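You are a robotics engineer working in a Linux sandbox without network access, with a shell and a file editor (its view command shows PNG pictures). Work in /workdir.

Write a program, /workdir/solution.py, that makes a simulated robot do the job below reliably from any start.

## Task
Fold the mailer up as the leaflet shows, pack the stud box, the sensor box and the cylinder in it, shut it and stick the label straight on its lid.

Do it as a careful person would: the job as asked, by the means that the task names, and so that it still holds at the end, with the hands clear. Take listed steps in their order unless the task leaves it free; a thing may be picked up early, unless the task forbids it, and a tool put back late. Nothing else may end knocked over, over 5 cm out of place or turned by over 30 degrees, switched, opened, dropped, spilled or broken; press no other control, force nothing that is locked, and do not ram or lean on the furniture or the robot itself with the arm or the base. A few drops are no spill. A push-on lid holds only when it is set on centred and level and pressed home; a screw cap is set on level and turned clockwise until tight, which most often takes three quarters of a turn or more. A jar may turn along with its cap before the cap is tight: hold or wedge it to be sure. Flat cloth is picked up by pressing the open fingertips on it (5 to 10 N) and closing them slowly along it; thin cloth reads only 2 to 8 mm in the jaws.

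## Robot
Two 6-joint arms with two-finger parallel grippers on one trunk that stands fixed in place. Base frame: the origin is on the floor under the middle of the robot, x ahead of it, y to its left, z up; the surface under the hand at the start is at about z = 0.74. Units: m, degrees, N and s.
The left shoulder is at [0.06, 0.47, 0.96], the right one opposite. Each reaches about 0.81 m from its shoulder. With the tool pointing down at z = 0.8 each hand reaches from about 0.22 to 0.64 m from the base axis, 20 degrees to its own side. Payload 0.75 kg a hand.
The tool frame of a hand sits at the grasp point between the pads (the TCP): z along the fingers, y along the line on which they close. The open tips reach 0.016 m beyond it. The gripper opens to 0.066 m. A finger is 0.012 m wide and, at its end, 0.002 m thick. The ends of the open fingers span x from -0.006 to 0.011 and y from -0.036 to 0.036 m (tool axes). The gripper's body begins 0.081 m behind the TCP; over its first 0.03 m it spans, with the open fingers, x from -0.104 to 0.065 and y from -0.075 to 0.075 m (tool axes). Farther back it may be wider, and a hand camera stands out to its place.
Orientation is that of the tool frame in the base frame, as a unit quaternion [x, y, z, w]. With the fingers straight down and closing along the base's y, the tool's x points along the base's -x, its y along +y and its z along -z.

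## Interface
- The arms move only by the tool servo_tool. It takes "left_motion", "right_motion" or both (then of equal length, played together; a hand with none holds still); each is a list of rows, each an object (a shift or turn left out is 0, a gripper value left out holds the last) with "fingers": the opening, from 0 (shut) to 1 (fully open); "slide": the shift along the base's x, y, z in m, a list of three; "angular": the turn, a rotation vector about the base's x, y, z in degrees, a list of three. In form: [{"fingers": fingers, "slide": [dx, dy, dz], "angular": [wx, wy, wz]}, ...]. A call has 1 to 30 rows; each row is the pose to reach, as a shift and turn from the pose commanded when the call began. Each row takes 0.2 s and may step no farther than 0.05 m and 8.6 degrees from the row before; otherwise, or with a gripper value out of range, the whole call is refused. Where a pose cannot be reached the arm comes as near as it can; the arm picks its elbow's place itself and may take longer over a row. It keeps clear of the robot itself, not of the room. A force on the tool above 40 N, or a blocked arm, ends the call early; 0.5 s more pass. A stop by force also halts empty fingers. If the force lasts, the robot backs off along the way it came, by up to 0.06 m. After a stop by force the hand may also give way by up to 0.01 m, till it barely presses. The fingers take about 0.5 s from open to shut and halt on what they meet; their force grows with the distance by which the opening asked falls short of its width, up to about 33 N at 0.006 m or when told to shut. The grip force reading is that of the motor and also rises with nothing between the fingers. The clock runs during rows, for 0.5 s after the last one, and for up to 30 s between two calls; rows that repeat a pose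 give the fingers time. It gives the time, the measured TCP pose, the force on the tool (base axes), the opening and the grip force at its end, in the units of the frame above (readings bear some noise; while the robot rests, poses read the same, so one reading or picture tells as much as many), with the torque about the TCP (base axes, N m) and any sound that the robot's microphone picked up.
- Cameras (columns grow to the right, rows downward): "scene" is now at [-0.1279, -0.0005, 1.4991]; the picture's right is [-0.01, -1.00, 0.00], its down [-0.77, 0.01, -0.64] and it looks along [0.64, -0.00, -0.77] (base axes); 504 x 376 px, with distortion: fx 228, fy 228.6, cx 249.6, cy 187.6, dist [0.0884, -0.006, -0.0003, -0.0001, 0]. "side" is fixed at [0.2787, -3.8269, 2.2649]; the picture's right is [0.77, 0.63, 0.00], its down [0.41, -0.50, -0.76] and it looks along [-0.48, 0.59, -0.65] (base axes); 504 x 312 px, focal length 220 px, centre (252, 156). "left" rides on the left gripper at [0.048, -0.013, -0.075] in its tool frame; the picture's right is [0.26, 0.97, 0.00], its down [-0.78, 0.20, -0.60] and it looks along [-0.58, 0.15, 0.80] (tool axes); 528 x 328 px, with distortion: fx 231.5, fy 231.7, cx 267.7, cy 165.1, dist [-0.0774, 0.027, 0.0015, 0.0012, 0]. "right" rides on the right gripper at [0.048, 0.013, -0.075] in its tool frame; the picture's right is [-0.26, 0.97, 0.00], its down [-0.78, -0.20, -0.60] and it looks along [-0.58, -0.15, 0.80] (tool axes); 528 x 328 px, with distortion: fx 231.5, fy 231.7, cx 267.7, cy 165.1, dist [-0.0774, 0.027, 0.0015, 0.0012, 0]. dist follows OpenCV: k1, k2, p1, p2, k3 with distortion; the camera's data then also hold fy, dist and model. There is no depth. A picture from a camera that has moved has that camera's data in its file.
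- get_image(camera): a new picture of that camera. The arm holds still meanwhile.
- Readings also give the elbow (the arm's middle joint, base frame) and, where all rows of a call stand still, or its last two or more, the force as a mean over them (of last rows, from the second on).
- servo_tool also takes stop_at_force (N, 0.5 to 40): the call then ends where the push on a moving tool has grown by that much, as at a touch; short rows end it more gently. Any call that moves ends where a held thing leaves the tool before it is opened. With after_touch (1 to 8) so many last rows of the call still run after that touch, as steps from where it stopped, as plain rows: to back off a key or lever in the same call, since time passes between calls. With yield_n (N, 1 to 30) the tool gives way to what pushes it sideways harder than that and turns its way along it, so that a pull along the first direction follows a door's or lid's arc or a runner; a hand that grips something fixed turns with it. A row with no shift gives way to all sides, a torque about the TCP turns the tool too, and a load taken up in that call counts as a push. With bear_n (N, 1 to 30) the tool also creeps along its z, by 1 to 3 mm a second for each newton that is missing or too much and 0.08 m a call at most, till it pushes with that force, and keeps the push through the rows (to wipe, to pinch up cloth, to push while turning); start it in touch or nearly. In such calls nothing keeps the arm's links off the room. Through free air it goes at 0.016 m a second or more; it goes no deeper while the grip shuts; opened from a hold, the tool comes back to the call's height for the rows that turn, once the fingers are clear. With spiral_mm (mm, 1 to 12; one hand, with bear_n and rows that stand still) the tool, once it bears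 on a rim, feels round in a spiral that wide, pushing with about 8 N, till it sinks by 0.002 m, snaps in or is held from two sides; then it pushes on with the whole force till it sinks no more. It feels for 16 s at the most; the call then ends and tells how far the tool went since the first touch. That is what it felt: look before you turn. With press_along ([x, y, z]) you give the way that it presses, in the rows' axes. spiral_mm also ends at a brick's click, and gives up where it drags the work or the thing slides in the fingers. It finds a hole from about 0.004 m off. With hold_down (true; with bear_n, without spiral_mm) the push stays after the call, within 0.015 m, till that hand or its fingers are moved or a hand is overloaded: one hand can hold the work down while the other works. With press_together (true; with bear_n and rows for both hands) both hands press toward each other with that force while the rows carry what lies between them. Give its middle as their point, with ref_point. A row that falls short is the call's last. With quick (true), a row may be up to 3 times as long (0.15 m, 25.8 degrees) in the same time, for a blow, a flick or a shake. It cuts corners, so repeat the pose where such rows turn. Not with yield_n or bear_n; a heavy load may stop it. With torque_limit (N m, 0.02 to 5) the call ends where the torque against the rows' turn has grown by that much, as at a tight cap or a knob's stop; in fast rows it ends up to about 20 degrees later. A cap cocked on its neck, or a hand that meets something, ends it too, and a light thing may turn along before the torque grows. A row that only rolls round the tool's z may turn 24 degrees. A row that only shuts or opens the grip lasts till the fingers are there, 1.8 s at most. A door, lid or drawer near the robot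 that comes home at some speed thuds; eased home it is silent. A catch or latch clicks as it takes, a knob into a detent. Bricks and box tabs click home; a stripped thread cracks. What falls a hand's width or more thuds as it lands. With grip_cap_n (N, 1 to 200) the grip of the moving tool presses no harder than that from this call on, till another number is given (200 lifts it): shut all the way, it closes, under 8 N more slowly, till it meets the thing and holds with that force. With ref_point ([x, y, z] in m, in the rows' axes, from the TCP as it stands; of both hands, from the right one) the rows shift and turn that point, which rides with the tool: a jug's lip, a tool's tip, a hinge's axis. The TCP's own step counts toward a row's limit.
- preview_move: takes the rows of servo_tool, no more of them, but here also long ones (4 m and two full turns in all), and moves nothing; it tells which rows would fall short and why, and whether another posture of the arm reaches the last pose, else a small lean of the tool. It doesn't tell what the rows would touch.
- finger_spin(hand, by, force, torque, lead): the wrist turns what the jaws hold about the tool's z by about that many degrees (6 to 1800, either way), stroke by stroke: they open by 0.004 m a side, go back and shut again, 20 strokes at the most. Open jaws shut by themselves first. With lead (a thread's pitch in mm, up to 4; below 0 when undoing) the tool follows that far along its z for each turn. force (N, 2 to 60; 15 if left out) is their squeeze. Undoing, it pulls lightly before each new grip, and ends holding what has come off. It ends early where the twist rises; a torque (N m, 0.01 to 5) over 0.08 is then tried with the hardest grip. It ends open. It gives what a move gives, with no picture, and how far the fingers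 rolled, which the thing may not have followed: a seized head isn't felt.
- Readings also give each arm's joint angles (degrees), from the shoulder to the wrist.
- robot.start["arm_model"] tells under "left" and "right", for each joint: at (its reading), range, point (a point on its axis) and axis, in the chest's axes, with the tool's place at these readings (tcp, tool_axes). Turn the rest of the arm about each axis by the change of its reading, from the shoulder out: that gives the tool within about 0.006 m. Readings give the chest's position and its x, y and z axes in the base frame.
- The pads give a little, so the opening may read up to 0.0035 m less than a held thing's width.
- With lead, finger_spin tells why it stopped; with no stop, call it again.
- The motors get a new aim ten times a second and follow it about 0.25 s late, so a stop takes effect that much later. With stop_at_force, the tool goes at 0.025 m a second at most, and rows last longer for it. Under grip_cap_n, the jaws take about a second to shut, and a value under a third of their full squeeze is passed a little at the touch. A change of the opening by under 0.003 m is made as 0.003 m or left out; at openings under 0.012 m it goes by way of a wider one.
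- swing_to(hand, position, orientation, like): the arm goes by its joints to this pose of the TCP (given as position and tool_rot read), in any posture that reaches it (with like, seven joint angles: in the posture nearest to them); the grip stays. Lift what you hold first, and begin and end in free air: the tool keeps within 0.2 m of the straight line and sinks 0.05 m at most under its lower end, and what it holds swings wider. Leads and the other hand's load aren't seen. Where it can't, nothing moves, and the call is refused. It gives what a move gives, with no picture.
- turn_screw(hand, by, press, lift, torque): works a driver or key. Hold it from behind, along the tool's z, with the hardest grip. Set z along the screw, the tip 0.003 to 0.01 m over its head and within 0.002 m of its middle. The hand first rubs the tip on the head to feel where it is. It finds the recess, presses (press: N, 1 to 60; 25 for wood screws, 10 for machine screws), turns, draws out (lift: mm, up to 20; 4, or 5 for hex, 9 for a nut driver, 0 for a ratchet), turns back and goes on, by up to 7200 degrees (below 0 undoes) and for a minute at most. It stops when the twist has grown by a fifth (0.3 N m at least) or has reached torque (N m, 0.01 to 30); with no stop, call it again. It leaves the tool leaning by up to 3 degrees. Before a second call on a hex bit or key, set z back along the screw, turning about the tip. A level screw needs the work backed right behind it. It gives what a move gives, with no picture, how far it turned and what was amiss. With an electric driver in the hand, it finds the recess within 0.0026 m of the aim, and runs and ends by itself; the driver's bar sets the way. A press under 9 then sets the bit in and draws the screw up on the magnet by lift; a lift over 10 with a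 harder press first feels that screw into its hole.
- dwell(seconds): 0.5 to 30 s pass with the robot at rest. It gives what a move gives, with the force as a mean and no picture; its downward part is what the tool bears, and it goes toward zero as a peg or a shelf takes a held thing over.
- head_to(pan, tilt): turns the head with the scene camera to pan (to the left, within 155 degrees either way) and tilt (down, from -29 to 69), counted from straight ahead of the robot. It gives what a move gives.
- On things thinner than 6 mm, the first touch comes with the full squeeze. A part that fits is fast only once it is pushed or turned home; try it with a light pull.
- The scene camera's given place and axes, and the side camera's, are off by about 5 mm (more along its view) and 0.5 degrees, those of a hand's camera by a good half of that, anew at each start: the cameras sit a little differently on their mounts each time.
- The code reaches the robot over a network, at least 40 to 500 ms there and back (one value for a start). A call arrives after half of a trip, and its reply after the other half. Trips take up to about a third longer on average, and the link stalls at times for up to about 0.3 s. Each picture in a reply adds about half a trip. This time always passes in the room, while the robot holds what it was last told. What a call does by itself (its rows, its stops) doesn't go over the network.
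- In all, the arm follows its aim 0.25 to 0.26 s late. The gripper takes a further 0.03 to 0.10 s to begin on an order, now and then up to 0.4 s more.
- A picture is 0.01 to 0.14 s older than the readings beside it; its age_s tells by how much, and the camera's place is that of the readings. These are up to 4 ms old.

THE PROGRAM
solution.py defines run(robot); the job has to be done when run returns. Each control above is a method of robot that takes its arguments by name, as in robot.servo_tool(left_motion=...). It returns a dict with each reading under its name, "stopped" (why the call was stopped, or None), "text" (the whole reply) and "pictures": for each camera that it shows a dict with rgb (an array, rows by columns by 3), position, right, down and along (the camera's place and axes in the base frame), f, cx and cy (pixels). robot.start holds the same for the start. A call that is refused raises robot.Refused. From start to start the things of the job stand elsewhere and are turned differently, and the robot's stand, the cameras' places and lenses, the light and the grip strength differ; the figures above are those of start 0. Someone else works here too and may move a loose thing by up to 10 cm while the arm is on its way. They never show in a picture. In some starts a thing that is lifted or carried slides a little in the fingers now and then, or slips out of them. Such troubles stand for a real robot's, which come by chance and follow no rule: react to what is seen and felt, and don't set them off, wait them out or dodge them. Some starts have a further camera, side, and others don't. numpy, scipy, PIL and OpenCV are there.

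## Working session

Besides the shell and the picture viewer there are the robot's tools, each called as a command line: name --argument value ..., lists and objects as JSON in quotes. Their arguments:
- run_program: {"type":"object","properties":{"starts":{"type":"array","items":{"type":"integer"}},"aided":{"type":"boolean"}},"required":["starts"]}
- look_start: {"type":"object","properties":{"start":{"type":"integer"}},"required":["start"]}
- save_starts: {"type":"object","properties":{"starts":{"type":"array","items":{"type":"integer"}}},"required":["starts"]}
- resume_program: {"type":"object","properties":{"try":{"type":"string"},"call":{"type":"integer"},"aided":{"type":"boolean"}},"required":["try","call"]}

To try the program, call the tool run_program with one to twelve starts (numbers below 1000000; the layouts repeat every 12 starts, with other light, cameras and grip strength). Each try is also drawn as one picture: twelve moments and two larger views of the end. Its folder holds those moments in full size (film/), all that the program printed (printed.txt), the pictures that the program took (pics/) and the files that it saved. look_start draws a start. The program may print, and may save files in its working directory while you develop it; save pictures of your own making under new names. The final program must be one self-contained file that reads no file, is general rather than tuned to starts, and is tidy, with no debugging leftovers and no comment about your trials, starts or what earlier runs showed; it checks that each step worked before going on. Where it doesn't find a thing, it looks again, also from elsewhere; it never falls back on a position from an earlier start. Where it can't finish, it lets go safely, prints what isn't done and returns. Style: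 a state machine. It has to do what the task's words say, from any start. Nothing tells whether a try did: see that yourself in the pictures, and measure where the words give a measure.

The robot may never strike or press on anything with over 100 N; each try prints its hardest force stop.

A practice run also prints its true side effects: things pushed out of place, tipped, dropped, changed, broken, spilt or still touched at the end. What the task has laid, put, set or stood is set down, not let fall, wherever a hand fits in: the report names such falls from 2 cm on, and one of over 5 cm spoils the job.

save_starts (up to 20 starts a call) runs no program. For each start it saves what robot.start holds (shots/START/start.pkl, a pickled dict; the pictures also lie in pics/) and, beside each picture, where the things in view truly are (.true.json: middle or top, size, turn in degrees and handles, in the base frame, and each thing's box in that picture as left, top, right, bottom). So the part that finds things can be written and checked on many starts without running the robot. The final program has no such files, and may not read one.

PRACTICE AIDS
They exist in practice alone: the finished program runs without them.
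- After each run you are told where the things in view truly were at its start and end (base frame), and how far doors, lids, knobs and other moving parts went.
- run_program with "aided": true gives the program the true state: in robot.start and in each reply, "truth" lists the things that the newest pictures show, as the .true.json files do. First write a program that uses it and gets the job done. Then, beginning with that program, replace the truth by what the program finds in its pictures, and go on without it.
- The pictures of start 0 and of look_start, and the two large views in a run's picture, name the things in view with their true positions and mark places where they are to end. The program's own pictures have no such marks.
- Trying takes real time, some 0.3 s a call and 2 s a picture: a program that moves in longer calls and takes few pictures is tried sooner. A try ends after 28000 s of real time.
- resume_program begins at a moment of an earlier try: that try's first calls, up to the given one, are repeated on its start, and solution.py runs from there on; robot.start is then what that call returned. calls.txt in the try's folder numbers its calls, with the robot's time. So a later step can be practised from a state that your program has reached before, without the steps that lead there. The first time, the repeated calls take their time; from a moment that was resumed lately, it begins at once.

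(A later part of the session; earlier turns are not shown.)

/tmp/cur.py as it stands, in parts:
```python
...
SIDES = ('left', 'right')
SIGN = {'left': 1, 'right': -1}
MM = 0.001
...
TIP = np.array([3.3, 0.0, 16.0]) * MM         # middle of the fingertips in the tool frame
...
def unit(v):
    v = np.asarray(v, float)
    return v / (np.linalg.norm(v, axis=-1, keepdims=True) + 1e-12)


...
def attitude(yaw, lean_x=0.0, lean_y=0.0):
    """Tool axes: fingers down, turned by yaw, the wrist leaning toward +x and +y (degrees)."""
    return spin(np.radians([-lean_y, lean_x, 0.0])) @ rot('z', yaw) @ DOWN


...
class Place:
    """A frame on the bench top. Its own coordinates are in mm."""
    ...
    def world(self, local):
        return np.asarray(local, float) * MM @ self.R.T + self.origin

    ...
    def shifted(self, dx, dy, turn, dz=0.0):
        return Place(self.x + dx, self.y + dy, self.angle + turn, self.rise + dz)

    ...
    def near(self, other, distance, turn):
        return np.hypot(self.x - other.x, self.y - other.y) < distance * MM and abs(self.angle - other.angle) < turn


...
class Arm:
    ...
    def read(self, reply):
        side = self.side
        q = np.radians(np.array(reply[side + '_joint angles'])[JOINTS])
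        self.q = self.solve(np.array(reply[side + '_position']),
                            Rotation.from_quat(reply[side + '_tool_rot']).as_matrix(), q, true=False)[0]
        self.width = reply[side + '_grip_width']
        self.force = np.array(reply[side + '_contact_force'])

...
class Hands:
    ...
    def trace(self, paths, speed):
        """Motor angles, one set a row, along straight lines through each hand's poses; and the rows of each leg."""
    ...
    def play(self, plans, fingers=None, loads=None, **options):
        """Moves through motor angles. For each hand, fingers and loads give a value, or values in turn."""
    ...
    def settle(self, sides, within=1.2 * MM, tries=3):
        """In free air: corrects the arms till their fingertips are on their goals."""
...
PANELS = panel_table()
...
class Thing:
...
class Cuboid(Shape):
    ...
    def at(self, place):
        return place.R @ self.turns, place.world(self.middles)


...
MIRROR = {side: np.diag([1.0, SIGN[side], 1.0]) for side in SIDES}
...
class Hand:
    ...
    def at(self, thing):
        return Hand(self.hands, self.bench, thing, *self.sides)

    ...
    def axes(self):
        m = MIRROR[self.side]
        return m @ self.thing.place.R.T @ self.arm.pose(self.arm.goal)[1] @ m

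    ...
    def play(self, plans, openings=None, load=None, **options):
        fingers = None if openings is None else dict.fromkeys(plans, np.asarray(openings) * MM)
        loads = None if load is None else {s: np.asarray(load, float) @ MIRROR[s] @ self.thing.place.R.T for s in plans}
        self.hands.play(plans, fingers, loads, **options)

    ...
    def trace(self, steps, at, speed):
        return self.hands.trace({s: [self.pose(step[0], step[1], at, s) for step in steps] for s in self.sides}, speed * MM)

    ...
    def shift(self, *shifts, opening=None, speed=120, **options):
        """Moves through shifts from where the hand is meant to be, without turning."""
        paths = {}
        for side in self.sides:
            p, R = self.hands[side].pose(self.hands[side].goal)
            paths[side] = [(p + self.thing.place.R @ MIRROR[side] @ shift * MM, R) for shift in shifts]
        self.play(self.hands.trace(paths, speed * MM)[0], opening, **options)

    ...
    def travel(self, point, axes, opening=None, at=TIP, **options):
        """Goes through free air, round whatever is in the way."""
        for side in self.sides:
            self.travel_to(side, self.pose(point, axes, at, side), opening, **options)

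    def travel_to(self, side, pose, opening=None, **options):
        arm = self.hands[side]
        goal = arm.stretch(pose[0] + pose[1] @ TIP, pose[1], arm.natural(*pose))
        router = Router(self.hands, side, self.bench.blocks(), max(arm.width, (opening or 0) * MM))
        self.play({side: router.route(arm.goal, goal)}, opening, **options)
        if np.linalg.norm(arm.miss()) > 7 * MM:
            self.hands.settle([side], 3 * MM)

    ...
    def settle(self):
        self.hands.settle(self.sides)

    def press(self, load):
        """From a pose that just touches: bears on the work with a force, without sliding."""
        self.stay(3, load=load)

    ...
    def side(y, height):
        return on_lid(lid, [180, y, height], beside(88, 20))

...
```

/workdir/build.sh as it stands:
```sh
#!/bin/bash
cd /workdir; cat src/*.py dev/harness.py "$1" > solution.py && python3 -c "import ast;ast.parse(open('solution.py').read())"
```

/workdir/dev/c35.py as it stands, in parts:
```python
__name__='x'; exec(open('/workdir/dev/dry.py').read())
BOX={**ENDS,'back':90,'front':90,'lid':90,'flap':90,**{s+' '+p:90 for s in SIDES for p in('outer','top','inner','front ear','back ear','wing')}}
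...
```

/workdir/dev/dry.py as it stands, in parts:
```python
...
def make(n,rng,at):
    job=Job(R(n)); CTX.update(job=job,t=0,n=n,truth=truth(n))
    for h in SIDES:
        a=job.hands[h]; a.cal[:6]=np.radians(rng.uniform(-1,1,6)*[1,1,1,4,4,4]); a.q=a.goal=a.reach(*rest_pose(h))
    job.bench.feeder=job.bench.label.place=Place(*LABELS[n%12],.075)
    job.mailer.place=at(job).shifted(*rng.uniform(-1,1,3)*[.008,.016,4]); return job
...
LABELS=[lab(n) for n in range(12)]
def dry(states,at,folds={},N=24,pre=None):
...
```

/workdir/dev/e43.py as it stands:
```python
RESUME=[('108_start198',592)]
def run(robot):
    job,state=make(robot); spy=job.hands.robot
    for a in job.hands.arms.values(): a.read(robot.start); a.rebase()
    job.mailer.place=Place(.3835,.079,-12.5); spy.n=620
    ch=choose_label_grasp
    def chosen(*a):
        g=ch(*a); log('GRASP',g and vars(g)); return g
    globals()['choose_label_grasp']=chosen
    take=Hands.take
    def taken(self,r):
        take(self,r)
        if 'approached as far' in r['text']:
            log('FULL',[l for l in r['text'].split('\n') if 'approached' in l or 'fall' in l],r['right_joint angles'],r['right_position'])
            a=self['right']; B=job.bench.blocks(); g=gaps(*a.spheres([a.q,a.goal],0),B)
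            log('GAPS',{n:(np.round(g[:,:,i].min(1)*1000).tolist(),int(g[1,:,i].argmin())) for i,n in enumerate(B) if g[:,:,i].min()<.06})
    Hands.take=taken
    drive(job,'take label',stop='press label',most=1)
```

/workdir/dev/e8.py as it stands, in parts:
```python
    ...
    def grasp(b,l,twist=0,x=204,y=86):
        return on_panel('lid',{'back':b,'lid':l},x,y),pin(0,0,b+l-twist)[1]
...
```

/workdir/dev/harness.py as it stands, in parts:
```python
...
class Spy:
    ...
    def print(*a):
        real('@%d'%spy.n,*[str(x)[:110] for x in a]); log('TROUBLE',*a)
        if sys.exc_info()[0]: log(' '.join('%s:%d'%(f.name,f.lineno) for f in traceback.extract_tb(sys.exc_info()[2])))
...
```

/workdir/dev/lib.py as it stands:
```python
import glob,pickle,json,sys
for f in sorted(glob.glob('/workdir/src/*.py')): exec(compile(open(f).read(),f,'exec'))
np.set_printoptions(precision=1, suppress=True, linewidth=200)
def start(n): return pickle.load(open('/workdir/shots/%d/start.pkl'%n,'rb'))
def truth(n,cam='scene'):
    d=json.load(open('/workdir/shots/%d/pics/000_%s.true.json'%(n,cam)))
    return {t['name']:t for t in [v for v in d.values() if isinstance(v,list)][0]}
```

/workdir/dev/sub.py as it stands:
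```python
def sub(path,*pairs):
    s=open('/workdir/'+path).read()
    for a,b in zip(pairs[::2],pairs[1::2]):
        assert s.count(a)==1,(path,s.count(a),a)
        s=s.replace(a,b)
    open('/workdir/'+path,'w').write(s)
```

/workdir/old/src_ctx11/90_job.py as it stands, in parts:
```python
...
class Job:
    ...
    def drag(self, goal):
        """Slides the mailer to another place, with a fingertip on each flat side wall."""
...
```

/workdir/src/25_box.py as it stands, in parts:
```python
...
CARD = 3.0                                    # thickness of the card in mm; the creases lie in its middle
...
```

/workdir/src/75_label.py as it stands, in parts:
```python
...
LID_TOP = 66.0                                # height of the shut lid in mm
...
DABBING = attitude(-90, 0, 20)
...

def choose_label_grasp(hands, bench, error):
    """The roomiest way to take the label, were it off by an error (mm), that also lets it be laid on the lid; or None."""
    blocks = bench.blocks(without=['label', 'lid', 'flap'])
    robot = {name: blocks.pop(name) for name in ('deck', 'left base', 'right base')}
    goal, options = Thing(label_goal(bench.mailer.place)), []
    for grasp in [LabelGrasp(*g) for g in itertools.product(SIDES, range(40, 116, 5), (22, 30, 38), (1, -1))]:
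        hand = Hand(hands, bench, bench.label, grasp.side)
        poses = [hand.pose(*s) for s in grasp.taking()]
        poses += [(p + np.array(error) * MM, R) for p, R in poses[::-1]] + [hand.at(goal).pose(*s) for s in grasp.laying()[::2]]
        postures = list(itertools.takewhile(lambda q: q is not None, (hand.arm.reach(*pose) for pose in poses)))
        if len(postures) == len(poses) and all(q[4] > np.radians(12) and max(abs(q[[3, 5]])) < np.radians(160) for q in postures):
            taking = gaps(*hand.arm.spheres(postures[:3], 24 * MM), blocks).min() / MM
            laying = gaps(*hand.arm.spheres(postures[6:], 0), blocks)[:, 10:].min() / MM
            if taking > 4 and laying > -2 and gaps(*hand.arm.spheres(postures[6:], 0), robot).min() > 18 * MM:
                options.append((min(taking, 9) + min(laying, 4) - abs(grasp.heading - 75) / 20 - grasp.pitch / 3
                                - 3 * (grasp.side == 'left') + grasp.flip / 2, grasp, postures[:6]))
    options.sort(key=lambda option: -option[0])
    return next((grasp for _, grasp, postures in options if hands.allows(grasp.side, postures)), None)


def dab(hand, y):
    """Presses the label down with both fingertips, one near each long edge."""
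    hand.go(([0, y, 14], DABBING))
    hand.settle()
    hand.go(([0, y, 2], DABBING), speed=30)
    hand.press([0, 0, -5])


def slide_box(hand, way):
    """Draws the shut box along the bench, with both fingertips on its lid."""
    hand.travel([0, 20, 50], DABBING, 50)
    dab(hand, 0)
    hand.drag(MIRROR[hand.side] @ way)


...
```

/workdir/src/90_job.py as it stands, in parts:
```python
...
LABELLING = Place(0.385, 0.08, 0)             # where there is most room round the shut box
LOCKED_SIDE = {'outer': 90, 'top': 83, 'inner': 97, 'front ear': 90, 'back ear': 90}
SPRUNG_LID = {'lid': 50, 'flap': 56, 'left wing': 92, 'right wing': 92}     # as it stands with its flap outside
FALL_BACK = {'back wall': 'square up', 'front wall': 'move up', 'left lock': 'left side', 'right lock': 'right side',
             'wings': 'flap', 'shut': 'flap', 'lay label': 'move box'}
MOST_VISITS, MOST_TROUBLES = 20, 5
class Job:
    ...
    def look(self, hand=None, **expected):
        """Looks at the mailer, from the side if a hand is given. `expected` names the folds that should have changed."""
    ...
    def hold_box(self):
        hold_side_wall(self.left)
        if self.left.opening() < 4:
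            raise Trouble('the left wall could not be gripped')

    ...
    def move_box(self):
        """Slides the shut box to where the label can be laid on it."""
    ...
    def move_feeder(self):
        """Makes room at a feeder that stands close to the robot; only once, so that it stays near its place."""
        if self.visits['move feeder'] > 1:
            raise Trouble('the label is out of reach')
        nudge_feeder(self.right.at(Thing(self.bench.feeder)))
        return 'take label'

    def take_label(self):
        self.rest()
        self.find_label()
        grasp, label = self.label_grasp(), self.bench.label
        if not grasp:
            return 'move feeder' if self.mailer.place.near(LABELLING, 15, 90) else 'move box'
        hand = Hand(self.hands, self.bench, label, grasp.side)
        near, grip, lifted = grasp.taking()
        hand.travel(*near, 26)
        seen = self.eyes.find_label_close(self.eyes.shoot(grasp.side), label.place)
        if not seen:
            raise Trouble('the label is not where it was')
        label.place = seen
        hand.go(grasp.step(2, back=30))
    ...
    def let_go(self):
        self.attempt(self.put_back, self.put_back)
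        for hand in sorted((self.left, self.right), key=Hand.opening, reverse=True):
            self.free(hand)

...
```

```bash
cd /workdir; cut -c1-420 runs/109_start198/log.txt | head -60
```

```text
resumed /workdir/runs/108_start198/ck_0592.pkl
=== take label call 620 t=0
621 rest.travel_to m(-9,11,1,a2,t0) ba=91 fl=88 fr=89 Lbe=90 Lfe=90 Li=87 Lo=90 Lt=92 Lw=95 li=92 Rbe=90 Rfe=90 Ri=89 Ro=90 Rt=90 Rw=96 | l(-187,319,239)e(-1,1,-1)f(-1,0,3)w66
622 rest.travel_to m(-9,11,1,a2,t0)  | r(1,-519,240)e(2,2,-0)f(-3,-2,-1)w66
  label 623 ['scene'] (0.5335, -0.3005, 35.8) true(2,2,-0,a1.2,t0) 75
   [624] every row is in reach
GRASP {'side': 'right', 'heading': 85, 'pitch': 30, 'flip': -1, 'point': array([-28.,  37.,   0.])}
626 travel.travel_to m(-9,11,1,a2,t0)  | r(264,-407,99)e(1,3,1)f(-9,-2,2)w26
  label 627 ['right'] (0.5295, -0.3029, 35.9) true(7,1,1,a1.1,t0) 74
628 step.take_label m(-9,11,1,a2,t0)  | r(253,-403,87)e(1,2,-4)f(10,1,-3)w26
632 step.take_label m(-9,11,1,a2,t0)  | r(233,-387,73)e(-1,-0,-4)f(9,1,-3)w26
633 take_label.grip m(-9,11,1,a2,t0)  | r(232,-385,83)e(-2,1,5)f(4,-2,4)w0
634 take_label.grip m(-9,11,1,a2,t0)  | r(233,-385,83)e(-2,2,5)f(2,0,4)w0
635 step.take_label m(-9,11,1,a2,t0)  | r(232,-385,84)e(-2,2,-3)f(9,2,-2)w0
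636 step.take_label m(-9,11,1,a2,t0)  | r(232,-385,132)e(-2,2,-2)f(-0,-0,-2)w0
  label 637 ['right'] None None
=== lay label call 637 t=1172
638 travel.travel_to m(-9,11,1,a2,t0)  | r(-30,-56,142)e(-2,1,-4)f(2,3,-4)w0
642 travel.travel_to m(-9,11,1,a2,t0)  | l(-30,235,148)e(1,1,-2)f(-4,-0,0)w66
645 SEE (0.3768, 0.0902, -10.0)  ;   | 
=== lay label call 645 t=1184
646 travel.travel_to   | r(-29,-56,149)e(-1,1,3)f(-1,-4,2)w0
649 travel.travel_to   | l(-22,235,148)e(-1,0,-2)f(4,-0,-2)w66
652 SEE (0.3753, 0.0917, -10.9)  ;   | 
  heldlabel 654 (0.0054, -0.0016, 1.8) (0.3733, 0.0705, -10.0) true(1,-3,60,a3.0,t25)
655 step.lay_label   | r(-33,-50,112)e(1,0,2)f(-1,-3,3)w0
   [659] right hand out of reach, approached as far as the arm can: row 4 (row 4: the arm would meet the robot's body; short by 0.009 m and 2.0 degrees)
FULL ["right hand out of reach, approached as far as the arm can: row 4 (row 4: the arm would meet the robot's body; short by 0.009 m and 2.0 degrees)"] [58.3, 42.8, 0.0, 111.4, 159.7, 57.9, 96.6] [0.3082, 0.0435, 0.8428]
GAPS {'deck': ([13.0, 14.0], 22), 'bench': ([31.0, 35.0], 19), 'stud box': ([67.0, 44.0], 0), 'cylinder': ([54.0, 42.0], 2), 'floor': ([61.0, 56.0], 3), 'front': ([10.0, 0.0], 2), 'lid': ([11.0, -7.0], 1), 'flap': ([14.0, -0.0], 2), 'right outer': ([7.0, -3.0], 2), 'right top': ([6.0, -7.0], 2), 'right inner': ([10.0, -5.0], 2), 'right front ear': ([11.0, -1.0], 2), 'right back ear': ([37.0, 34.0], 2), 'right wing': 
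659 step.lay_label   | l(-25,233,148)e(-2,0,-2)f(2,-1,-1)w66 r(-33,-50,100)e(0,0,-0)f(-1,-2,2)w0
TROUBLE lay label: a move was cut short (out of reach)
step:2492 lay_label:2406 go:1149 play:1139 played:2635 play:326 send:364
660 attempt.relax   | l(-24,235,146)e(0,1,-2)f(5,1,-2)w66
661 attempt.grip   | l(-24,234,146)e(0,1,-2)f(4,1,-0)w66
662 attempt.back_off   | l(-32,273,204)e(0,1,-2)f(1,-0,-2)w66
=== move box call 662 t=1202
663 step.move_box !r:deck -15   | r(-34,-201,138)e(-1,-1,-11)f(1,3,-3)w0
664 travel.travel_to   | l(-4,21,115)e(0,2,-1)f(-4,3,1)w50
665 slide_box.dab   | l(1,1,79)e(1,1,-1)f(-3,3,1)w50
667 slide_box.dab   | l(-0,1,68)e(-0,1,0)f(0,-1,2)w50
668 dab.press   | l(0,1,67)e(0,1,-1)f(1,-0,10)w50
669 slide_box.drag   | l(11,-8,67)e(-0,2,-1)f(-6,5,6)w50
670 let_go.relax   | l(11,-8,68)e(-1,0,0)f(-1,-0,2)w50
671 drag.let_go   | l(10,-8,117)e(-1,0,-0)f(-0,-0,-3)w50
672 travel.travel_to   | l(-25,235,150)e(0,0,-0)f(4,-0,-2)w66
675 SEE (0.3838, 0.0789, -11.4) li:90 ;   | 
=== lay label call 675 t=1220
676 travel.travel_to !r:deck -5   | r(-28,-56,139)e(0,1,-7)f(-1,-4,2)w0
680 travel.travel_to   | l(-28,235,150)e(-1,1,0)f(5,1,-1)w66
683 SEE (0.3844, 0.0812, -11.9)  ;   | 
  heldlabel 685 (0.0077, -0.0001, 3.2) (0.3799, 0.0593, -11.4) true(2,-1,66,a2.4,t24)
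686 step.lay_label   | r(-37,-52,110)e(0,-1,-0)f(-0,-3,3)w0
   [688] right hand out of reach, approached as far as the arm can: row 4 (row 4: the arm would meet the robot's body; short by 0.01 m and 2.0 degrees)
FULL ["right hand out of reach, approached as far as the arm can: row 4 (row 4: the arm would meet the robot's body; short by 0.01 m and 2.0 degrees)"] [58.4, 42.1, 0.0, 113.4, 162.8, 58.7, 94.9] [0.3113, 0.0344, 0.8431]
GAPS {'deck': ([12.0, 15.0], 22), 'bench': ([31.0, 35.0], 19), 'stud box': ([70.0, 47.0], 0), 'cylinder': ([57.0, 42.0], 2), 'floor': ([63.0, 56.0], 3), 'front': ([10.0, -2.0], 2), 'lid': ([10.0, -7.0], 1), 'flap': ([13.0, -2.0], 2), 'right outer': ([8.0, -3.0], 2), 'right top': ([7.0, -7.0], 2), 'right inner': ([11.0, -5.0], 2), 'right front ear': ([12.0, -1.0], 2), 'right back ear': ([42.0, 38.0], 2), 'right wing':
688 step.lay_label   | l(-30,232,151)e(-1,1,1)f(3,1,-2)w66 r(-38,-51,100)e(0,0,-0)f(-1,-3,2)w0
TROUBLE lay label: a move was cut short (out of reach)
step:2492 lay_label:2406 go:1149 play:1139 played:2635 play:326 send:364
689 attempt.relax   | l(-32,233,150)e(-1,1,-1)f(1,0,-3)w66
690 attempt.grip   | l(-32,233,150)e(-1,1,-0)f(1,0,-2)w66
```

```bash
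cd /workdir && cut -c1-260 dev/dry.py | head -70; grep -l "choose_label_grasp" dev/*.py; grep -h "label middle" runs/107_start*/printed.txt | head -2; ls shots | head -30
```

```text
"""dry run of the states: reach, deck and hand-hand gaps, with no robot"""
exec(open('/workdir/dev/lib.py').read())
import traceback,collections
class R:
    def __init__(s,n): s.start=start(n)
class Eyes:
    def __init__(s,h,b): s.h,s.b=h,b
    def shoot(s,n): return None
    def calibrate(s,v): pass
    def see_mailer(s,c): pass
    def posed(s,p): pass
    def find_blank(s,v): t=CTX['truth']['mailer']; return Place(*t['centre'][:2],t['yaw']+90)
    def find_label(s,v,around=None,reach=0,*a): return None if reach==8 else around or Place(*LABELS[CTX['n']%12],.075)
    def find_held_label(s,v,a,g): return a
    def find_label_close(s,v,a): return a
    def find_held(s,*a): return 0,0
    def find_item(s,n,v,around=None,reach=(8,8)):
        if reach[0]<200: return None if reach[1]==72 else around
        t=next(truth(k,c)[n] for k in range(CTX['n']%12,32,12) for c in('scene','left','right') if n in truth(k,c)); return Place(*t['centre'][:2],wrap(t['yaw'],180))
MAILER.refine=lambda f,p,*a:p
R.Refused=KeyboardInterrupt
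WARN=collections.defaultdict(list); CTX={}
def who(): return '.'.join([f.name for f in traceback.extract_stack()[:-2] if f.name not in('play','stay','<lambda>','go','move','shift','trace','sweep','travel','travel_to')][-2:])
def width():
    for f in traceback.walk_stack(None):
        if f[0].f_code.co_name=='gripped_size': return ITEMS[f[0].f_locals['name']][1]*MM
        if f[0].f_code.co_name=='take_label': return 0.0005
    return .005
def fplay(self,plans,fingers=None,loads=None,**o):
    b=CTX['job'].bench; B=b.blocks(['bench','label',*PANELS,*ITEMS]); n=max(map(len,plans.values())); S={}
    for h in SIDES:
        a=self[h]; plan=np.array(plans.get(h,[a.q])); plan=plan[(np.arange(n)*len(plan))//n]
        if fingers and h in fingers: a.width=max(np.atleast_1d(fingers[h])[-1],width())
        S[h]=a.spheres(plan,a.width)
        if h in plans:
            g=gaps(*S[h],B).min((0,1))
            for k,x in zip(B,g):
                if x<.006: WARN[(who(),h,k)].append(x*1000)
            m=np.degrees(np.minimum(plan-a.limits[:,0],a.limits[:,1]-plan).min(0)); 
            if m.min()<8: WARN[(who(),h,'joint%d'%m.argmin())].append(m.min())
            if np.degrees(plan[:,2].min())<30: WARN[(who(),h,'elbow')].append(np.degrees(plan[:,2].min()))
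            if np.degrees(np.abs(plan[:,4]).min())<10: WARN[(who(),h,'wrist0')].append(np.degrees(np.abs(plan[:,4]).min()))
            a.q=a.goal=plan[-1].copy()
    g=(np.linalg.norm(S['left'][0][:,:,None]-S['right'][0][:,None],axis=-1)-S['left'][1][:,None]-S['right'][1]).min()
    if g<.012: WARN[(who(),'both','gap')].append(g*1000)
    self.clicks+=1; CTX['t']+=.2*n+1
def fallows(self,side,qs):
    P=Place(0,0,0); return gaps(*self[side].spheres(np.array(qs)-self[side].cal[:6],.026),dict(a=block(P,((-300,155),(-900,900),(0,180))),c=block(P,((0,175),(385,555),(0,165))),b=block(P,((0,168),(-550,-390),(0,160))))).min()>0
Hands.allows=fallows; Hands.play=fplay; Hands.dwell=lambda s,t:None
def make(n,rng,at):
    job=Job(R(n)); CTX.update(job=job,t=0,n=n,truth=truth(n))
    for h in SIDES:
        a=job.hands[h]; a.cal[:6]=np.radians(rng.uniform(-1,1,6)*[1,1,1,4,4,4]); a.q=a.goal=a.reach(*rest_pose(h))
    job.bench.feeder=job.bench.label.place=Place(*LABELS[n%12],.075)
    job.mailer.place=at(job).shifted(*rng.uniform(-1,1,3)*[.008,.016,4]); return job
def lab(n):
    for k in range(n,32,12):
        for c in('scene','right'):
            t=truth(k,c).get('label')
            if t: return (*t['centre'][:2],wrap(t['yaw']+90))
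LABELS=[lab(n) for n in range(12)]
def dry(states,at,folds={},N=24,pre=None):
    WARN.clear(); fails=collections.Counter()
    for i in range(N):
        job=make(i%12,np.random.default_rng(i),at); job.folds.update(folds)
        if pre: pre(job,i)
        try:
            for s in states: getattr(job,s)()
        except Trouble as e:
            fails[(' '.join('%s:%d'%(f.name,f.lineno) for f in traceback.extract_tb(e.__traceback__)[1:4]),str(e)[:28])]+=1
dev/e32.py
dev/e43.py
0
1
10
11
12
13
14
15
16
17
18
19
2
20
21
22
23
24
25
26
27
28
29
3
30
31
4
5
6
7
```

```bash
cd /workdir && cut -c1-200 dev/dry.py | sed -n 70,110p; cat > dev/lab1.py <<'E'
import sys; sys.argv=sys.argv[:1]
exec(open('/workdir/dev/dry.py').read().split("def dry(")[0])
import inspect
src=open('/workdir/src/75_label.py').read(); src=src[src.index('def choose_label_grasp'):src.index('def dab')]
exec(src.replace('18 * MM','MARGIN * MM'))
SHUT={**{n:90. for n in PANELS if n!='floor'}}
for n in range(12):
    out=[]
    for x in (.355,.385,.405,.425):
        s=''
        for yaw in (-14,0,14):
            job=make(n,np.random.default_rng(n),lambda j:Place(x,.08,yaw)); job.mailer.place=Place(x,.08,yaw); job.folds.update(SHUT)
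            for MARGIN in (18,28):
                g=choose_label_grasp(job.hands,job.bench,[-5,0,0]); s+=(g.side[0]+'%d'%g.heading if g else '---')+('/' if MARGIN==18 else ' ')
        out.append(s)
    print(n,np.round(LABELS[n],2),' | '.join(out),flush=True)
E
time timeout 560 python3 dev/lab1.py
```

```text
            fails[(' '.join('%s:%d'%(f.name,f.lineno) for f in traceback.extract_tb(e.__traceback__)[1:4]),str(e)[:28])]+=1
    print(states,'t=%.0f'%CTX['t'])
    for k,v in fails.items(): print('  FAIL',v,k)
    for k,v in WARN.items(): print('  ',*k,'n=%d min %.0f'%(len(v),min(v)))
ENDS=dict(back=72,lid=-48,front=78)
if __name__=='__main__':
    A=sys.argv[1:]
    if 'b' in A: dry(['back_wall'],lambda j:j.station(.315,.06))
    if 'f' in A: dry(['front_wall'],lambda j:j.station(.405,.06),dict(back=72,lid=-48))
    if 's' in A: dry(['right_ears','left_side','left_lock','right_side','right_lock'],lambda j:j.station(.405,.06),ENDS)
    BOX={**ENDS,'back':90,'front':90,**{s+' '+p:90 for s in SIDES for p in('outer','top','inner','front ear','back ear')}}
    if 'c' in A: dry(['flap','wings','shut','label'],lambda j:Place(.355,.08,0),BOX)
    if 'all' in A:
        Hands.settle=lambda *a,**k:None
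        for n in map(int,A[1:]):
            job=make(n,np.random.default_rng(n),lambda j:Place(0,0,0)); job.mailer.place=None; state='survey'; P=[]
            while state!='done': P.append(state); state=job.step(state)
            print(n,len(P),'t=%.0f'%CTX['t'])
        for k,v in WARN.items():
            if min(v)<0: print('  ',*k,'n=%d min %.0f'%(len(v),min(v)))
0 [  0.4  -0.2 -35. ] r90/r90 r75/r75 r75/r75  | r85/r85 r75/r75 r75/r75  | r85/r85 r75/r75 r75/r75  | r80/r80 r75/r75 r75/r75 
1 [  0.4  -0.3 -15. ] r90/r90 r75/r75 r75/r75  | r90/r90 r75/r75 r75/r75  | r90/r90 r75/r75 r75/r75  | r85/r85 r75/r75 r75/r75 
2 [ 0.5 -0.3 -9. ] r90/r90 r75/r75 r75/r75  | r85/r85 r75/r75 r75/r75  | r85/r85 r75/r75 r75/r75  | r85/r85 r75/r75 r75/r75 
3 [  0.5  -0.3 -18. ] r90/r90 r75/r75 r75/r75  | r90/r90 r75/r75 r75/r75  | r90/r90 r75/r75 r75/r75  | r60/r85 r75/r75 r75/r75 
real	9m20.016s
user	8m57.017s
sys	0m0.219s
```

```bash
cd /workdir && sed -i 's/^for n in range(12):/for n in [int(os.environ["N"])]:/; s/for yaw in (-14,0,14)/for yaw in (-14,0)/; s/^import sys;/import os,sys;/' dev/lab1.py && export OMP_NUM_THREADS=1 OPENBLAS_NUM_THREADS=1 && (N=6 timeout 200 python3 dev/lab1.py & N=4 timeout 200 python3 dev/lab1.py; wait)
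```

```text
6 [ 0.5 -0.3 37. ] ---/--- r80/r85  | ---/--- r75/r75  | ---/--- r75/r75  | r60/r85 r75/r75 
4 [  0.3  -0.3 -13. ] l80/l80 l80/l80  | l80/l80 l75/l75  | l80/l80 l75/l75  | l80/l80 l75/l75 
```

```bash
cd /workdir && grep -n "def bring_to" -A42 src/90_job.py; grep -n "def centre_box" -A14 src/90_job.py; grep -n "    def shut" -A32 src/90_job.py; grep "SEE\|===" runs/108_start198/log.txt | tail -22 | cut -c1-90; sed -n 25,100p src/10_base.py | grep -n "class Place" -A45
```

```text
102:    def bring_to(self, goal):
103-        """Whether the mailer is at a place; if not, it is slid there, with a fingertip on each flat side wall."""
104-        start = self.mailer.place
105-        way = np.array([goal.x - start.x, goal.y - start.y, 1.25 * (goal.angle - start.angle)])
106-        if np.all(np.abs(way) < [8 * MM, 16 * MM, 5.5]):
107-            return True
108-        places = [start.shifted(*way * f) for f in np.linspace(0, 1, 7)]
109-
110-        def pose(side, place, height):
111-            point = place.world([0, SIGN[side] * 130, height])
112-            R = attitude(-90 * SIGN[side], np.clip((0.30 - point[0]) * 250, 0, 22), 20 * SIGN[side])
113-            return point - R @ TIP, R
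114-
115-        def move(legs, speed, loads=None):
116-            self.hands.play(self.hands.trace({s: [pose(s, *leg) for leg in legs] for s in SIDES}, speed)[0], loads=loads)
117-
118-        for side in SIDES:
119-            self.both.travel_to(side, pose(side, start, 50), 0)
120-        move([(start, 12)], 0.1)
121-        self.both.settle()
122-        move([(start, CARD + 1)], 0.03)
123-        self.both.press([0, 1.5, -8])
124-        loads = {s: [self.hands[s].load + 3.5 * unit(pose(s, goal, 0)[0] - pose(s, start, 0)[0])] * 8 for s in SIDES}
125-        move([(place, CARD + 1) for place in places], 0.06, loads)
126-        self.both.let_go([0, 0, 50])
127-        self.mailer.place = goal
128-        self.look(self.both)
129-        return False
130-
131-    def hold_box(self):
132-        hold_side_wall(self.left)
133-        if self.left.opening() < 4:
134-            raise Trouble('the left wall could not be gripped')
135-
136-    def put_box(self):
137-        """Draws the box by its held left wall to where it is packed, and lets go."""
138-        self.mailer.place = PACKING
139-        self.left.go(([0, 95, 37], astride()), speed=60)
140-        self.left.relax()
141-        self.left.grip(30)
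142-        self.left.back_off(80)
143-        self.look(self.both, lid=self.folds['lid'])
144-
145:    def centre_box(self):
146-        if not self.mailer.place.near(PACKING, 28, 9):
147-            self.hold_box()
148-            self.put_box()
149-
150-    def hold_down(self, hand, x, y, height, axes, opening, load, **expected):
151-        """Comes down on the floor from a height and pins it."""
152-        before = self.mailer.place
153-        hand.travel([x, y, height], axes, opening)
154-        hand.pin(x, y, axes, opening, load)
155-        self.look(**expected)
156-        if not before.near(self.mailer.place, 12, 6):
157-            raise Trouble('the mailer has moved')
158-
159-    def hold_floor(self, hand):
529:    def shut(self):
530-        if self.folds['lid'] < 64:
531-            swing_lid(self.left, self.folds['lid'], self.folds['flap'])
532-            self.folds.update(SPRUNG_LID)
533-            tuck_flap(self.left)
534-            self.folds.update(lid=71, flap=112)
535-        point, axes = on_lid_top(self.folds['lid'] - 1)
536-        self.right.travel(point + [0, 35, 45], axes, 0)
537-        self.right.go((point, axes), speed=50)
538-        self.left.grip(self.left.opening() + 16)
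539-        self.left.shift(-100 * self.left.axes()[:, 2] + [-10, 0, 15])
540-        self.right.go(*[on_lid_top(lid) for lid in np.linspace(self.folds['lid'], 91, 5)[1:]], speed=30)
541-        self.right.press([0, 0, -10])
542-        self.right.let_go([0, 0, 60])
543-        self.folds.update(SPRUNG_LID)
544-        self.look(self.both, lid=90, flap=90)
545-        if self.folds['lid'] < 84:
546-            raise Trouble('the lid does not stay shut')
547-        return 'take label'
548-
549-    def move_box(self):
550-        """Slides the shut box to where the label can be laid on it."""
551-        hand, way = self.left, LABELLING.origin - self.mailer.place.origin
552-        if np.linalg.norm(way) > 15 * MM:
553-            if self.grasp:
554-                holder, hand = (self.left, self.right)[::SIGN[self.grasp.side]]
555-                holder.shift([0, 0, 50], [0, 150, 50])
556-            slide_box(hand.at(Thing(Place(self.mailer.place.x, self.mailer.place.y, 0, LID_TOP * MM))), way / MM)
557-            self.mailer.place = self.mailer.place.shifted(*way[:2], 0)
558-            self.look(hand, lid=90)
559-        return 'lay label' if self.grasp else 'take label'
560-
561-    def move_feeder(self):
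478 SEE (0.3555, 0.0814, 0.8)  ; m(1,1,1,a0,t0)  | 
=== pack call 488 t=880
503 SEE (0.3557, 0.0807, 0.7)  ; m(1,2,1,a0,t0)  | 
=== pack call 512 t=914
=== flap call 512 t=914
517 SEE (0.3563, 0.0813, 0.6) li:-45 ; m(0,1,1,a0,t0)  | 
531 SEE (0.3496, 0.0849, -0.0) li:-47 fl:73 ; m(1,1,1,a0,t0)  | 
=== wings call 531 t=960
543 SEE (0.3474, 0.0841, 0.9) li:-47 Lw:38 Rw:37 ; m(1,0,1,a0,t0)  | 
555 SEE (0.3483, 0.0825, 1.9) li:-47 Lw:99 !Rw:112/96 ; m(1,1,1,a0,t0)  | 
=== shut call 555 t=1022
578 SEE (0.3422, 0.0805, -2.3) li:89 fl:84/88 ;   | 
=== take label call 578 t=1076
=== move box call 581 t=1085
592 SEE (0.3836, 0.0853, -6.7) li:90 ;   | 
=== take label call 592 t=1108
=== lay label call 608 t=1142
614 SEE (0.3832, 0.0873, -7.3)  ;   | 
=== press label call 633 t=1179
639 SEE (0.3835, 0.0832, -6.3) li:89 ;   | 
=== finish call 677 t=1241
682 SEE (0.3837, 0.0834, -6.2) li:90 ;   | 
46:class Place:
47-    """A frame on the bench top. Its own coordinates are in mm."""
48-
49-    def __init__(self, x, y, angle, rise=0.0):
50-        self.x, self.y, self.angle, self.rise = x, y, angle, rise
51-        self.origin, self.R = np.array([x, y, TABLE + rise]), rot('z', angle)
52-
53-    def world(self, local):
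54-        return np.asarray(local, float) * MM @ self.R.T + self.origin
55-
56-    def local(self, world):
57-        return (np.asarray(world) - self.origin) @ self.R / MM
58-
59-    def pose(self, point, axes, at=TIP):
60-        """The TCP pose that puts the tool's point `at` on a local point, with local tool axes."""
61-        R = self.R @ axes
62-        return self.world(point) - R @ at, R
63-
64-    def shifted(self, dx, dy, turn, dz=0.0):
65-        return Place(self.x + dx, self.y + dy, self.angle + turn, self.rise + dz)
66-
67-    def relative(self, other):
68-        """Another place as it lies in this one's frame."""
69-        return Place(*self.local(other.origin)[:2] * MM, other.angle - self.angle, other.rise)
70-
71-    def absolute(self, other):
72-        """Where a place is that is given in this one's frame."""
73-        return Place(*self.world(other.origin / MM)[:2], other.angle + self.angle, other.rise)
74-
75-    def near(self, other, distance, turn):
76-        return np.hypot(self.x - other.x, self.y - other.y) < distance * MM and abs(self.angle - other.angle) < turn
```

```bash
cd /workdir && grep -n "^CARD" src/*.py; grep -n "'lid':" src/25_box.py | cut -c1-200; python3 - <<'E'
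import sys; sys.path.insert(0,'dev')
from sub import sub
s=open('src/90_job.py').read()
a=s.index("    def bring_to(self, goal):"); b=s.index("    def hold_box(self):")
s=s[:a]+'''    def slide(self, goal, across, top, lean):
        """Slides the mailer to a place, with a fingertip of each hand on it."""
        start = self.mailer.place
        way = np.array([goal.x - start.x, goal.y - start.y, 1.25 * (goal.angle - start.angle)])
        places = [start.shifted(*way * f) for f in np.linspace(0, 1, 7)]

        def pose(side, place, height):
            point = place.world([0, SIGN[side] * across, top + height])
            R = attitude(-90 * SIGN[side], np.clip((0.30 - point[0]) * 250, 0, 22), lean * SIGN[side])
            return point - R @ TIP, R

        def move(legs, speed, loads=None):
            self.hands.play(self.hands.trace({s: [pose(s, *leg) for leg in legs] for s in SIDES}, speed)[0], loads=loads)

        for side in SIDES:
            self.both.travel_to(side, pose(side, start, 50 - CARD), 0)
        move([(start, 12 - CARD)], 0.1)
        self.both.settle()
        move([(start, 1)], 0.03)
        self.both.press([0, 1.5, -8])
        loads = {s: [self.hands[s].load + 3.5 * unit(pose(s, goal, 0)[0] - pose(s, start, 0)[0])] * 8 for s in SIDES}
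        move([(place, 1) for place in places], 0.06, loads)
        self.both.let_go([0, 0, 50])
        self.mailer.place = goal
        self.look(self.both)

    def bring_to(self, goal):
        """Whether the mailer is at a place; if not, it is slid there by its flat side walls."""
        place = self.mailer.place
        there = abs(goal.x - place.x) < 8 * MM and abs(goal.y - place.y) < 16 * MM and abs(goal.angle - place.angle) < 4.4
        if not there:
            self.slide(goal, *BY_SIDE_WALLS)
        return there

'''+s[b:]
a=s.index("    def move_box(self):"); b=s.index("    def move_feeder(self):")
s=s[:a]+'''    def move_box(self):
        """Slides the shut box to where the label can be laid on it, square to the robot."""
        self.slide(LABELLING, *BY_LID)
        return 'take label'

    def draw_box_out(self):
        """Gives the hand with the label more room: the other hand draws the box away from the robot."""
        place = self.mailer.place
        if self.grasp and place.x < LABELLING.x + 30 * MM:
            lid = Thing(Place(place.x, place.y, 0, LID_TOP * MM))
            holder, hand = (self.left.at(lid), self.right.at(lid))[::SIGN[self.grasp.side]]
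            holder.shift([0, 0, 40])
            holder.travel([0, 220, 100], holder.axes())
            draw_by_lid(hand, 25)
            self.mailer.place = place.shifted(25 * MM, 0, 0)
            self.look(hand.at(self.mailer), lid=90)
        return 'lay label'

'''+s[b:]
open('src/90_job.py','w').write(s)
sub('src/90_job.py',
"'lay label': 'move box'}","'lay label': 'draw box out'}",
"self.mailer.place.near(LABELLING, 15, 90)","self.mailer.place.near(LABELLING, 15, 5)",
"LOCKED_SIDE = ","BY_SIDE_WALLS, BY_LID = (130, CARD, 20), (70, LID_TOP, 32)     # Y and height of the fingertips that slide it, and the hands' lean\nLOCKED_SIDE = ")
sub('src/75_label.py',
"> 18 * MM","> 26 * MM",
'''def slide_box(hand, way):
    """Draws the shut box along the bench, with both fingertips on its lid."""
    hand.travel([0, 20, 50], DABBING, 50)
    dab(hand, 0)
    hand.drag(MIRROR[hand.side] @ way)
''','''def draw_by_lid(hand, distance):
    """Draws the shut box away from the robot, most of all its end toward the other hand."""
    hand.travel([0, -10, 50], DABBING, 50)
    dab(hand, -30)
    hand.drag([distance, 0, 0])
''')
E
cat >> dev/e43.py <<'E'
E
sed -i 's/job.mailer.place=Place(.3835,.079,-12.5)/job.mailer.place=Place(.3835,.081,-11.9)/; s/stop=.press label.,most=1/most=2/' dev/e43.py; ./build.sh dev/e43.py; grep -n "def look" -A22 src/90_job.py | head -30
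```

```text
src/25_box.py:31:CARD = 3.0                                    # thickness of the card in mm; the creases lie in its middle
14:              'lid': ('back', (119.5, 0), (0, -1), mirrored([(119.5, 87), (229.5, 87)])),
80:    def look(self, hand=None, **expected):
81-        """Looks at the mailer, from the side if a hand is given. `expected` names the folds that should have changed."""
82-        expected = {name.replace('_', ' '): angle for name, angle in expected.items()}
83-        changed = {name: self.folds[name] for name in expected}
84-        self.folds.update(expected)
85-        if hand:
86-            square = Thing(Place(max(self.mailer.place.x, 0.3), self.mailer.place.y, 0))
87-            hand.at(square).travel(*(WATCH_BOX if self.is_locked('right') else WATCH_FOLDING), 66)
88-        self.eyes.see_mailer(changed)
89-
90-    def is_locked(self, side):
91-        return side + ' outer' in self.bench.locked
92-
93-    def stands(self, end):
94-        return self.folds['back'] > 60 and self.folds['lid'] < -25 if end == 'back' else self.folds['front'] > 72
95-
96-    # ------------------------------------------------------------ moving and holding the mailer
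97-
98-    def station(self, x, y):
99-        """A place for the mailer, moved left if the flat blank would meet the feeder there."""
100-        corners = self.bench.feeder.world([[x, y, 0] for x in (-38, FEEDER[0][1]) for y in FEEDER[1]])
101-        return Place(x, max(y, corners[:, 1].max() + 0.195 + y), 0)
102-
--
696:    def look_anew(self):
697-        if self.mailer.place and not self.grasp:
698-            self.look(self.both, **{name: self.folds[name] for name in list(PANELS)[1:] if name not in self.bench.locked})
699-
700-    def give_up(self):
701-        self.grasp = None
```

resume_program --try "107_start198" --call 620 --aided true

```text
start 198: the program ran to its end; ended at 1319 s after 108 calls; force stops 0; side effects: none; picture: runs/110_start198/film.png
truly, at the start (base frame, m): mailer middle [0.353, 0.106, 0.741], turned -125.0 degrees; stud box middle [0.276, 0.437, 0.749], turned -68.0 degrees; mailer inside top [0.356, 0.103, 0.743], turned -125.0 degrees; sensor box middle [0.508, 0.457, 0.748], turned -5.0 degrees; cylinder middle [0.37, 0.335, 0.748], turned 152.0 degrees; label middle [0.529, -0.3, 0.815], turned -53.0 degrees; mailer right back ear middle [0.355, -0.042, 0.741], turned to 0.0 degrees (shut 90.0, open 0.0); mailer right outer wall middle [0.278, -0.001, 0.741], turned to -0.0 degrees (shut 90.0, open 0.0); mailer back wall middle [0.425, 0.055, 0.741], turned to -0.0 degrees (shut 90.0, open 0.0); mailer right wall top middle [0.258, -0.03, 0.741], turned to 0.0 degrees (shut 90.0, open 0.0); mailer right lid wing middle [0.433, -0.085, 0.741], turned to 0.0 degrees (shut 90.0, open 0.0); mailer right inner wall middle [0.239, -0.058, 0.741], turned to 0.0 degrees (shut 90.0, open 0.0); mailer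 lid middle [0.496, 0.006, 0.741], turned to -0.0 degrees (shut 90.0, open 0.0); mailer right front ear middle [0.213, 0.057, 0.741], turned to -0.0 degrees (shut 90.0, open 0.0); mailer front wall middle [0.281, 0.156, 0.741], turned to 0.0 degrees (shut 90.0, open 0.0); mailer left back ear middle [0.492, 0.155, 0.741], turned to 0.0 degrees (shut 90.0, open 0.0)
truly, at the end (base frame, m): label middle [0.372, 0.066, 0.804], turned -96.0 degrees; mailer left wall top middle [0.382, 0.181, 0.804], turned to 92.0 degrees (shut 90.0, open 0.0); mailer left outer wall middle [0.382, 0.185, 0.773], turned to 89.6 degrees (shut 90.0, open 0.0); mailer left lid wing middle [0.382, 0.171, 0.779], turned to 94.9 degrees (shut 90.0, open 0.0); orange sensor plug middle [0.531, -0.573, 0.765], turned -90.0 degrees; label feeder middle [0.565, -0.273, 0.777], turned -54.0 degrees; mailer front wall middle [0.317, 0.091, 0.773], turned to 89.4 degrees (shut 90.0, open 0.0); mailer lid middle [0.374, 0.086, 0.802], turned to 91.5 degrees (shut 90.0, open 0.0); mailer back wall middle [0.43, 0.082, 0.773], turned to 90.9 degrees (shut 90.0, open 0.0)
truly, parts that move: mailer right back ear turns from 90 (shut) to 0 (open) degrees: 0 at the start, 0 to 0 on the way, 0 at the end; mailer right outer wall turns from 90 (shut) to 0 (open) degrees: -0 at the start, -0 to 89.6 on the way, 89.6 at the end; mailer back wall turns from 90 (shut) to 0 (open) degrees: -0 at the start, -0 to 91.1 on the way, 90.9 at the end; mailer right wall top turns from 90 (shut) to 0 (open) degrees: 0 at the start, 0 to 89.7 on the way, 89.5 at the end; mailer right lid wing turns from 90 (shut) to 0 (open) degrees: 0 at the start, 0 to 95 on the way, 95 at the end; mailer right inner wall turns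 from 90 (shut) to 0 (open) degrees: 0 at the start, 0 to 89.9 on the way, 89.9 at the end; mailer lid turns from 90 (shut) to 0 (open) degrees: -0 at the start, -0 to 91.5 on the way, 91.5 at the end; mailer right front ear turns from 90 (shut) to 0 (open) degrees: -0 at the start, -0 to -0 on the way, -0 at the end
press label@676 finish@718 done@728 t=1319 real=159
```

```bash
cd /workdir; cut -c1-200 runs/110_start198/log.txt | sed -n 5,52p
```

```text
  label 623 ['scene'] (0.5336, -0.3005, 35.8) true(2,2,-0,a1.2,t0) 75
GRASP None
=== move box call 623 t=1142
624 slide.travel_to   | l(1,71,112)e(1,1,-1)f(-4,2,1)w0
625 slide.travel_to   | r(2,-67,115)e(2,3,2)f(-2,-5,1)w0
626 move_box.slide   | l(-0,70,74)e(0,-0,-1)f(1,-1,2)w0 r(1,-68,75)e(1,2,-0)f(-1,1,2)w0
630 move_box.slide   | l(-0,70,68)e(-0,0,1)f(2,-1,4)w0 r(-1,-70,69)e(-1,0,2)f(1,-1,2)w0
631 slide.press   | l(-0,70,68)e(-0,0,1)f(-2,-3,10)w0 r(-1,-70,68)e(-1,0,1)f(-1,0,8)w0
632 move_box.slide   | l(-16,69,67)e(0,2,0)f(7,-0,3)w0 r(21,-71,68)e(1,-2,1)f(-7,-5,7)w0
633 let_go.relax   | l(-15,68,67)e(1,-0,0)f(5,-1,-2)w0 r(21,-72,68)e(0,-1,0)f(-0,2,-3)w0
634 slide.let_go   | l(-15,68,119)e(1,-0,2)f(0,-0,-2)w0 r(22,-71,118)e(2,-0,0)f(0,-1,-3)w0
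635 travel.travel_to   | l(20,237,151)e(0,2,1)f(5,-1,-2)w66
636 travel.travel_to   | r(21,-236,151)e(1,-1,1)f(4,3,-2)w66
639 SEE (0.3779, 0.0860, -5.5)  ;   | 
=== take label call 639 t=1174
640 rest.travel_to   | l(-141,332,241)e(-0,-0,1)f(5,-0,1)w66
641 rest.travel_to   | r(-58,-525,244)e(0,-1,4)f(3,-0,1)w66
  label 642 ['scene'] (0.5336, -0.3005, 35.8) true(2,2,-0,a1.2,t0) 75
   [643] every row is in reach
GRASP {'side': 'right', 'heading': 85, 'pitch': 30, 'flip': -1, 'point': array([-28.,  37.,   0.])}
645 travel.travel_to   | r(217,-445,100)e(0,1,2)f(-10,0,2)w26
  label 646 ['right'] (0.5300, -0.3033, 36.0) true(7,2,1,a1.0,t0) 74
647 step.take_label   | r(207,-439,91)e(-1,1,-0)f(10,-0,-3)w26
649 step.take_label   | r(192,-420,77)e(0,-0,-1)f(9,-1,-2)w26
650 take_label.grip   | r(192,-418,84)e(-0,1,7)f(6,-2,2)w0
651 take_label.grip   | r(192,-418,84)e(-0,1,7)f(5,0,0)w0
652 step.take_label   | r(191,-418,88)e(-1,2,1)f(8,1,-3)w0
653 step.take_label   | r(192,-418,134)e(0,1,-0)f(2,1,-2)w0
  label 654 ['right'] None None
=== lay label call 654 t=1210
655 travel.travel_to   | r(-27,-57,145)e(1,0,-1)f(3,3,-4)w0
656 travel.travel_to   | l(-1,235,151)e(1,-1,1)f(-4,-1,0)w66
659 SEE (0.3785, 0.0893, -5.9)  ;   | 
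  heldlabel 661 (0.0029, 0.0017, 1.2) (0.3760, 0.0661, -5.5) true(-0,0,60,a2.5,t25)
662 step.lay_label   | r(-31,-53,114)e(0,1,4)f(-1,-3,3)w0
664 step.lay_label   | r(-29,-58,73)e(2,-0,2)f(-0,-3,-1)w0
665 travel.travel_to   | l(1,10,119)e(1,0,3)f(-4,3,2)w50
666 lay_label.dab   | l(2,1,81)e(2,1,1)f(-1,1,1)w50
670 lay_label.dab   | l(-1,-0,69)e(-1,-1,1)f(1,-1,2)w50
671 dab.press   | l(-1,-0,69)e(-1,-0,1)f(-3,1,7)w50
672 lay_label.grip   | r(-29,-57,76)e(3,1,5)f(2,1,-2)w6
673 step.lay_label   | r(-33,-85,90)e(1,-3,-3)f(1,4,-4)w6
674 step.lay_label   | r(-39,-128,149)e(-0,-2,-2)f(2,4,-4)w6
675 let_go.relax   | l(-1,-0,68)e(-0,-0,0)f(1,-2,-0)w50
676 lay_label.let_go   | l(-4,29,128)e(-3,-1,-1)f(5,-3,-2)w50
=== press label call 676 t=1244
677 travel.travel_to   | l(-6,234,150)e(-1,-2,0)f(5,-0,-1)w66
679 travel.travel_to   | r(44,-233,149)e(-0,-1,-1)f(0,0,-4)w66
```

```bash
cd /workdir && ./build.sh dev/e43.py && sed -i 's/robot).min() > 26 \* MM/robot).min() > 18 * MM/' solution.py && grep -c "> 18 \* MM" solution.py
```

```text
1
```

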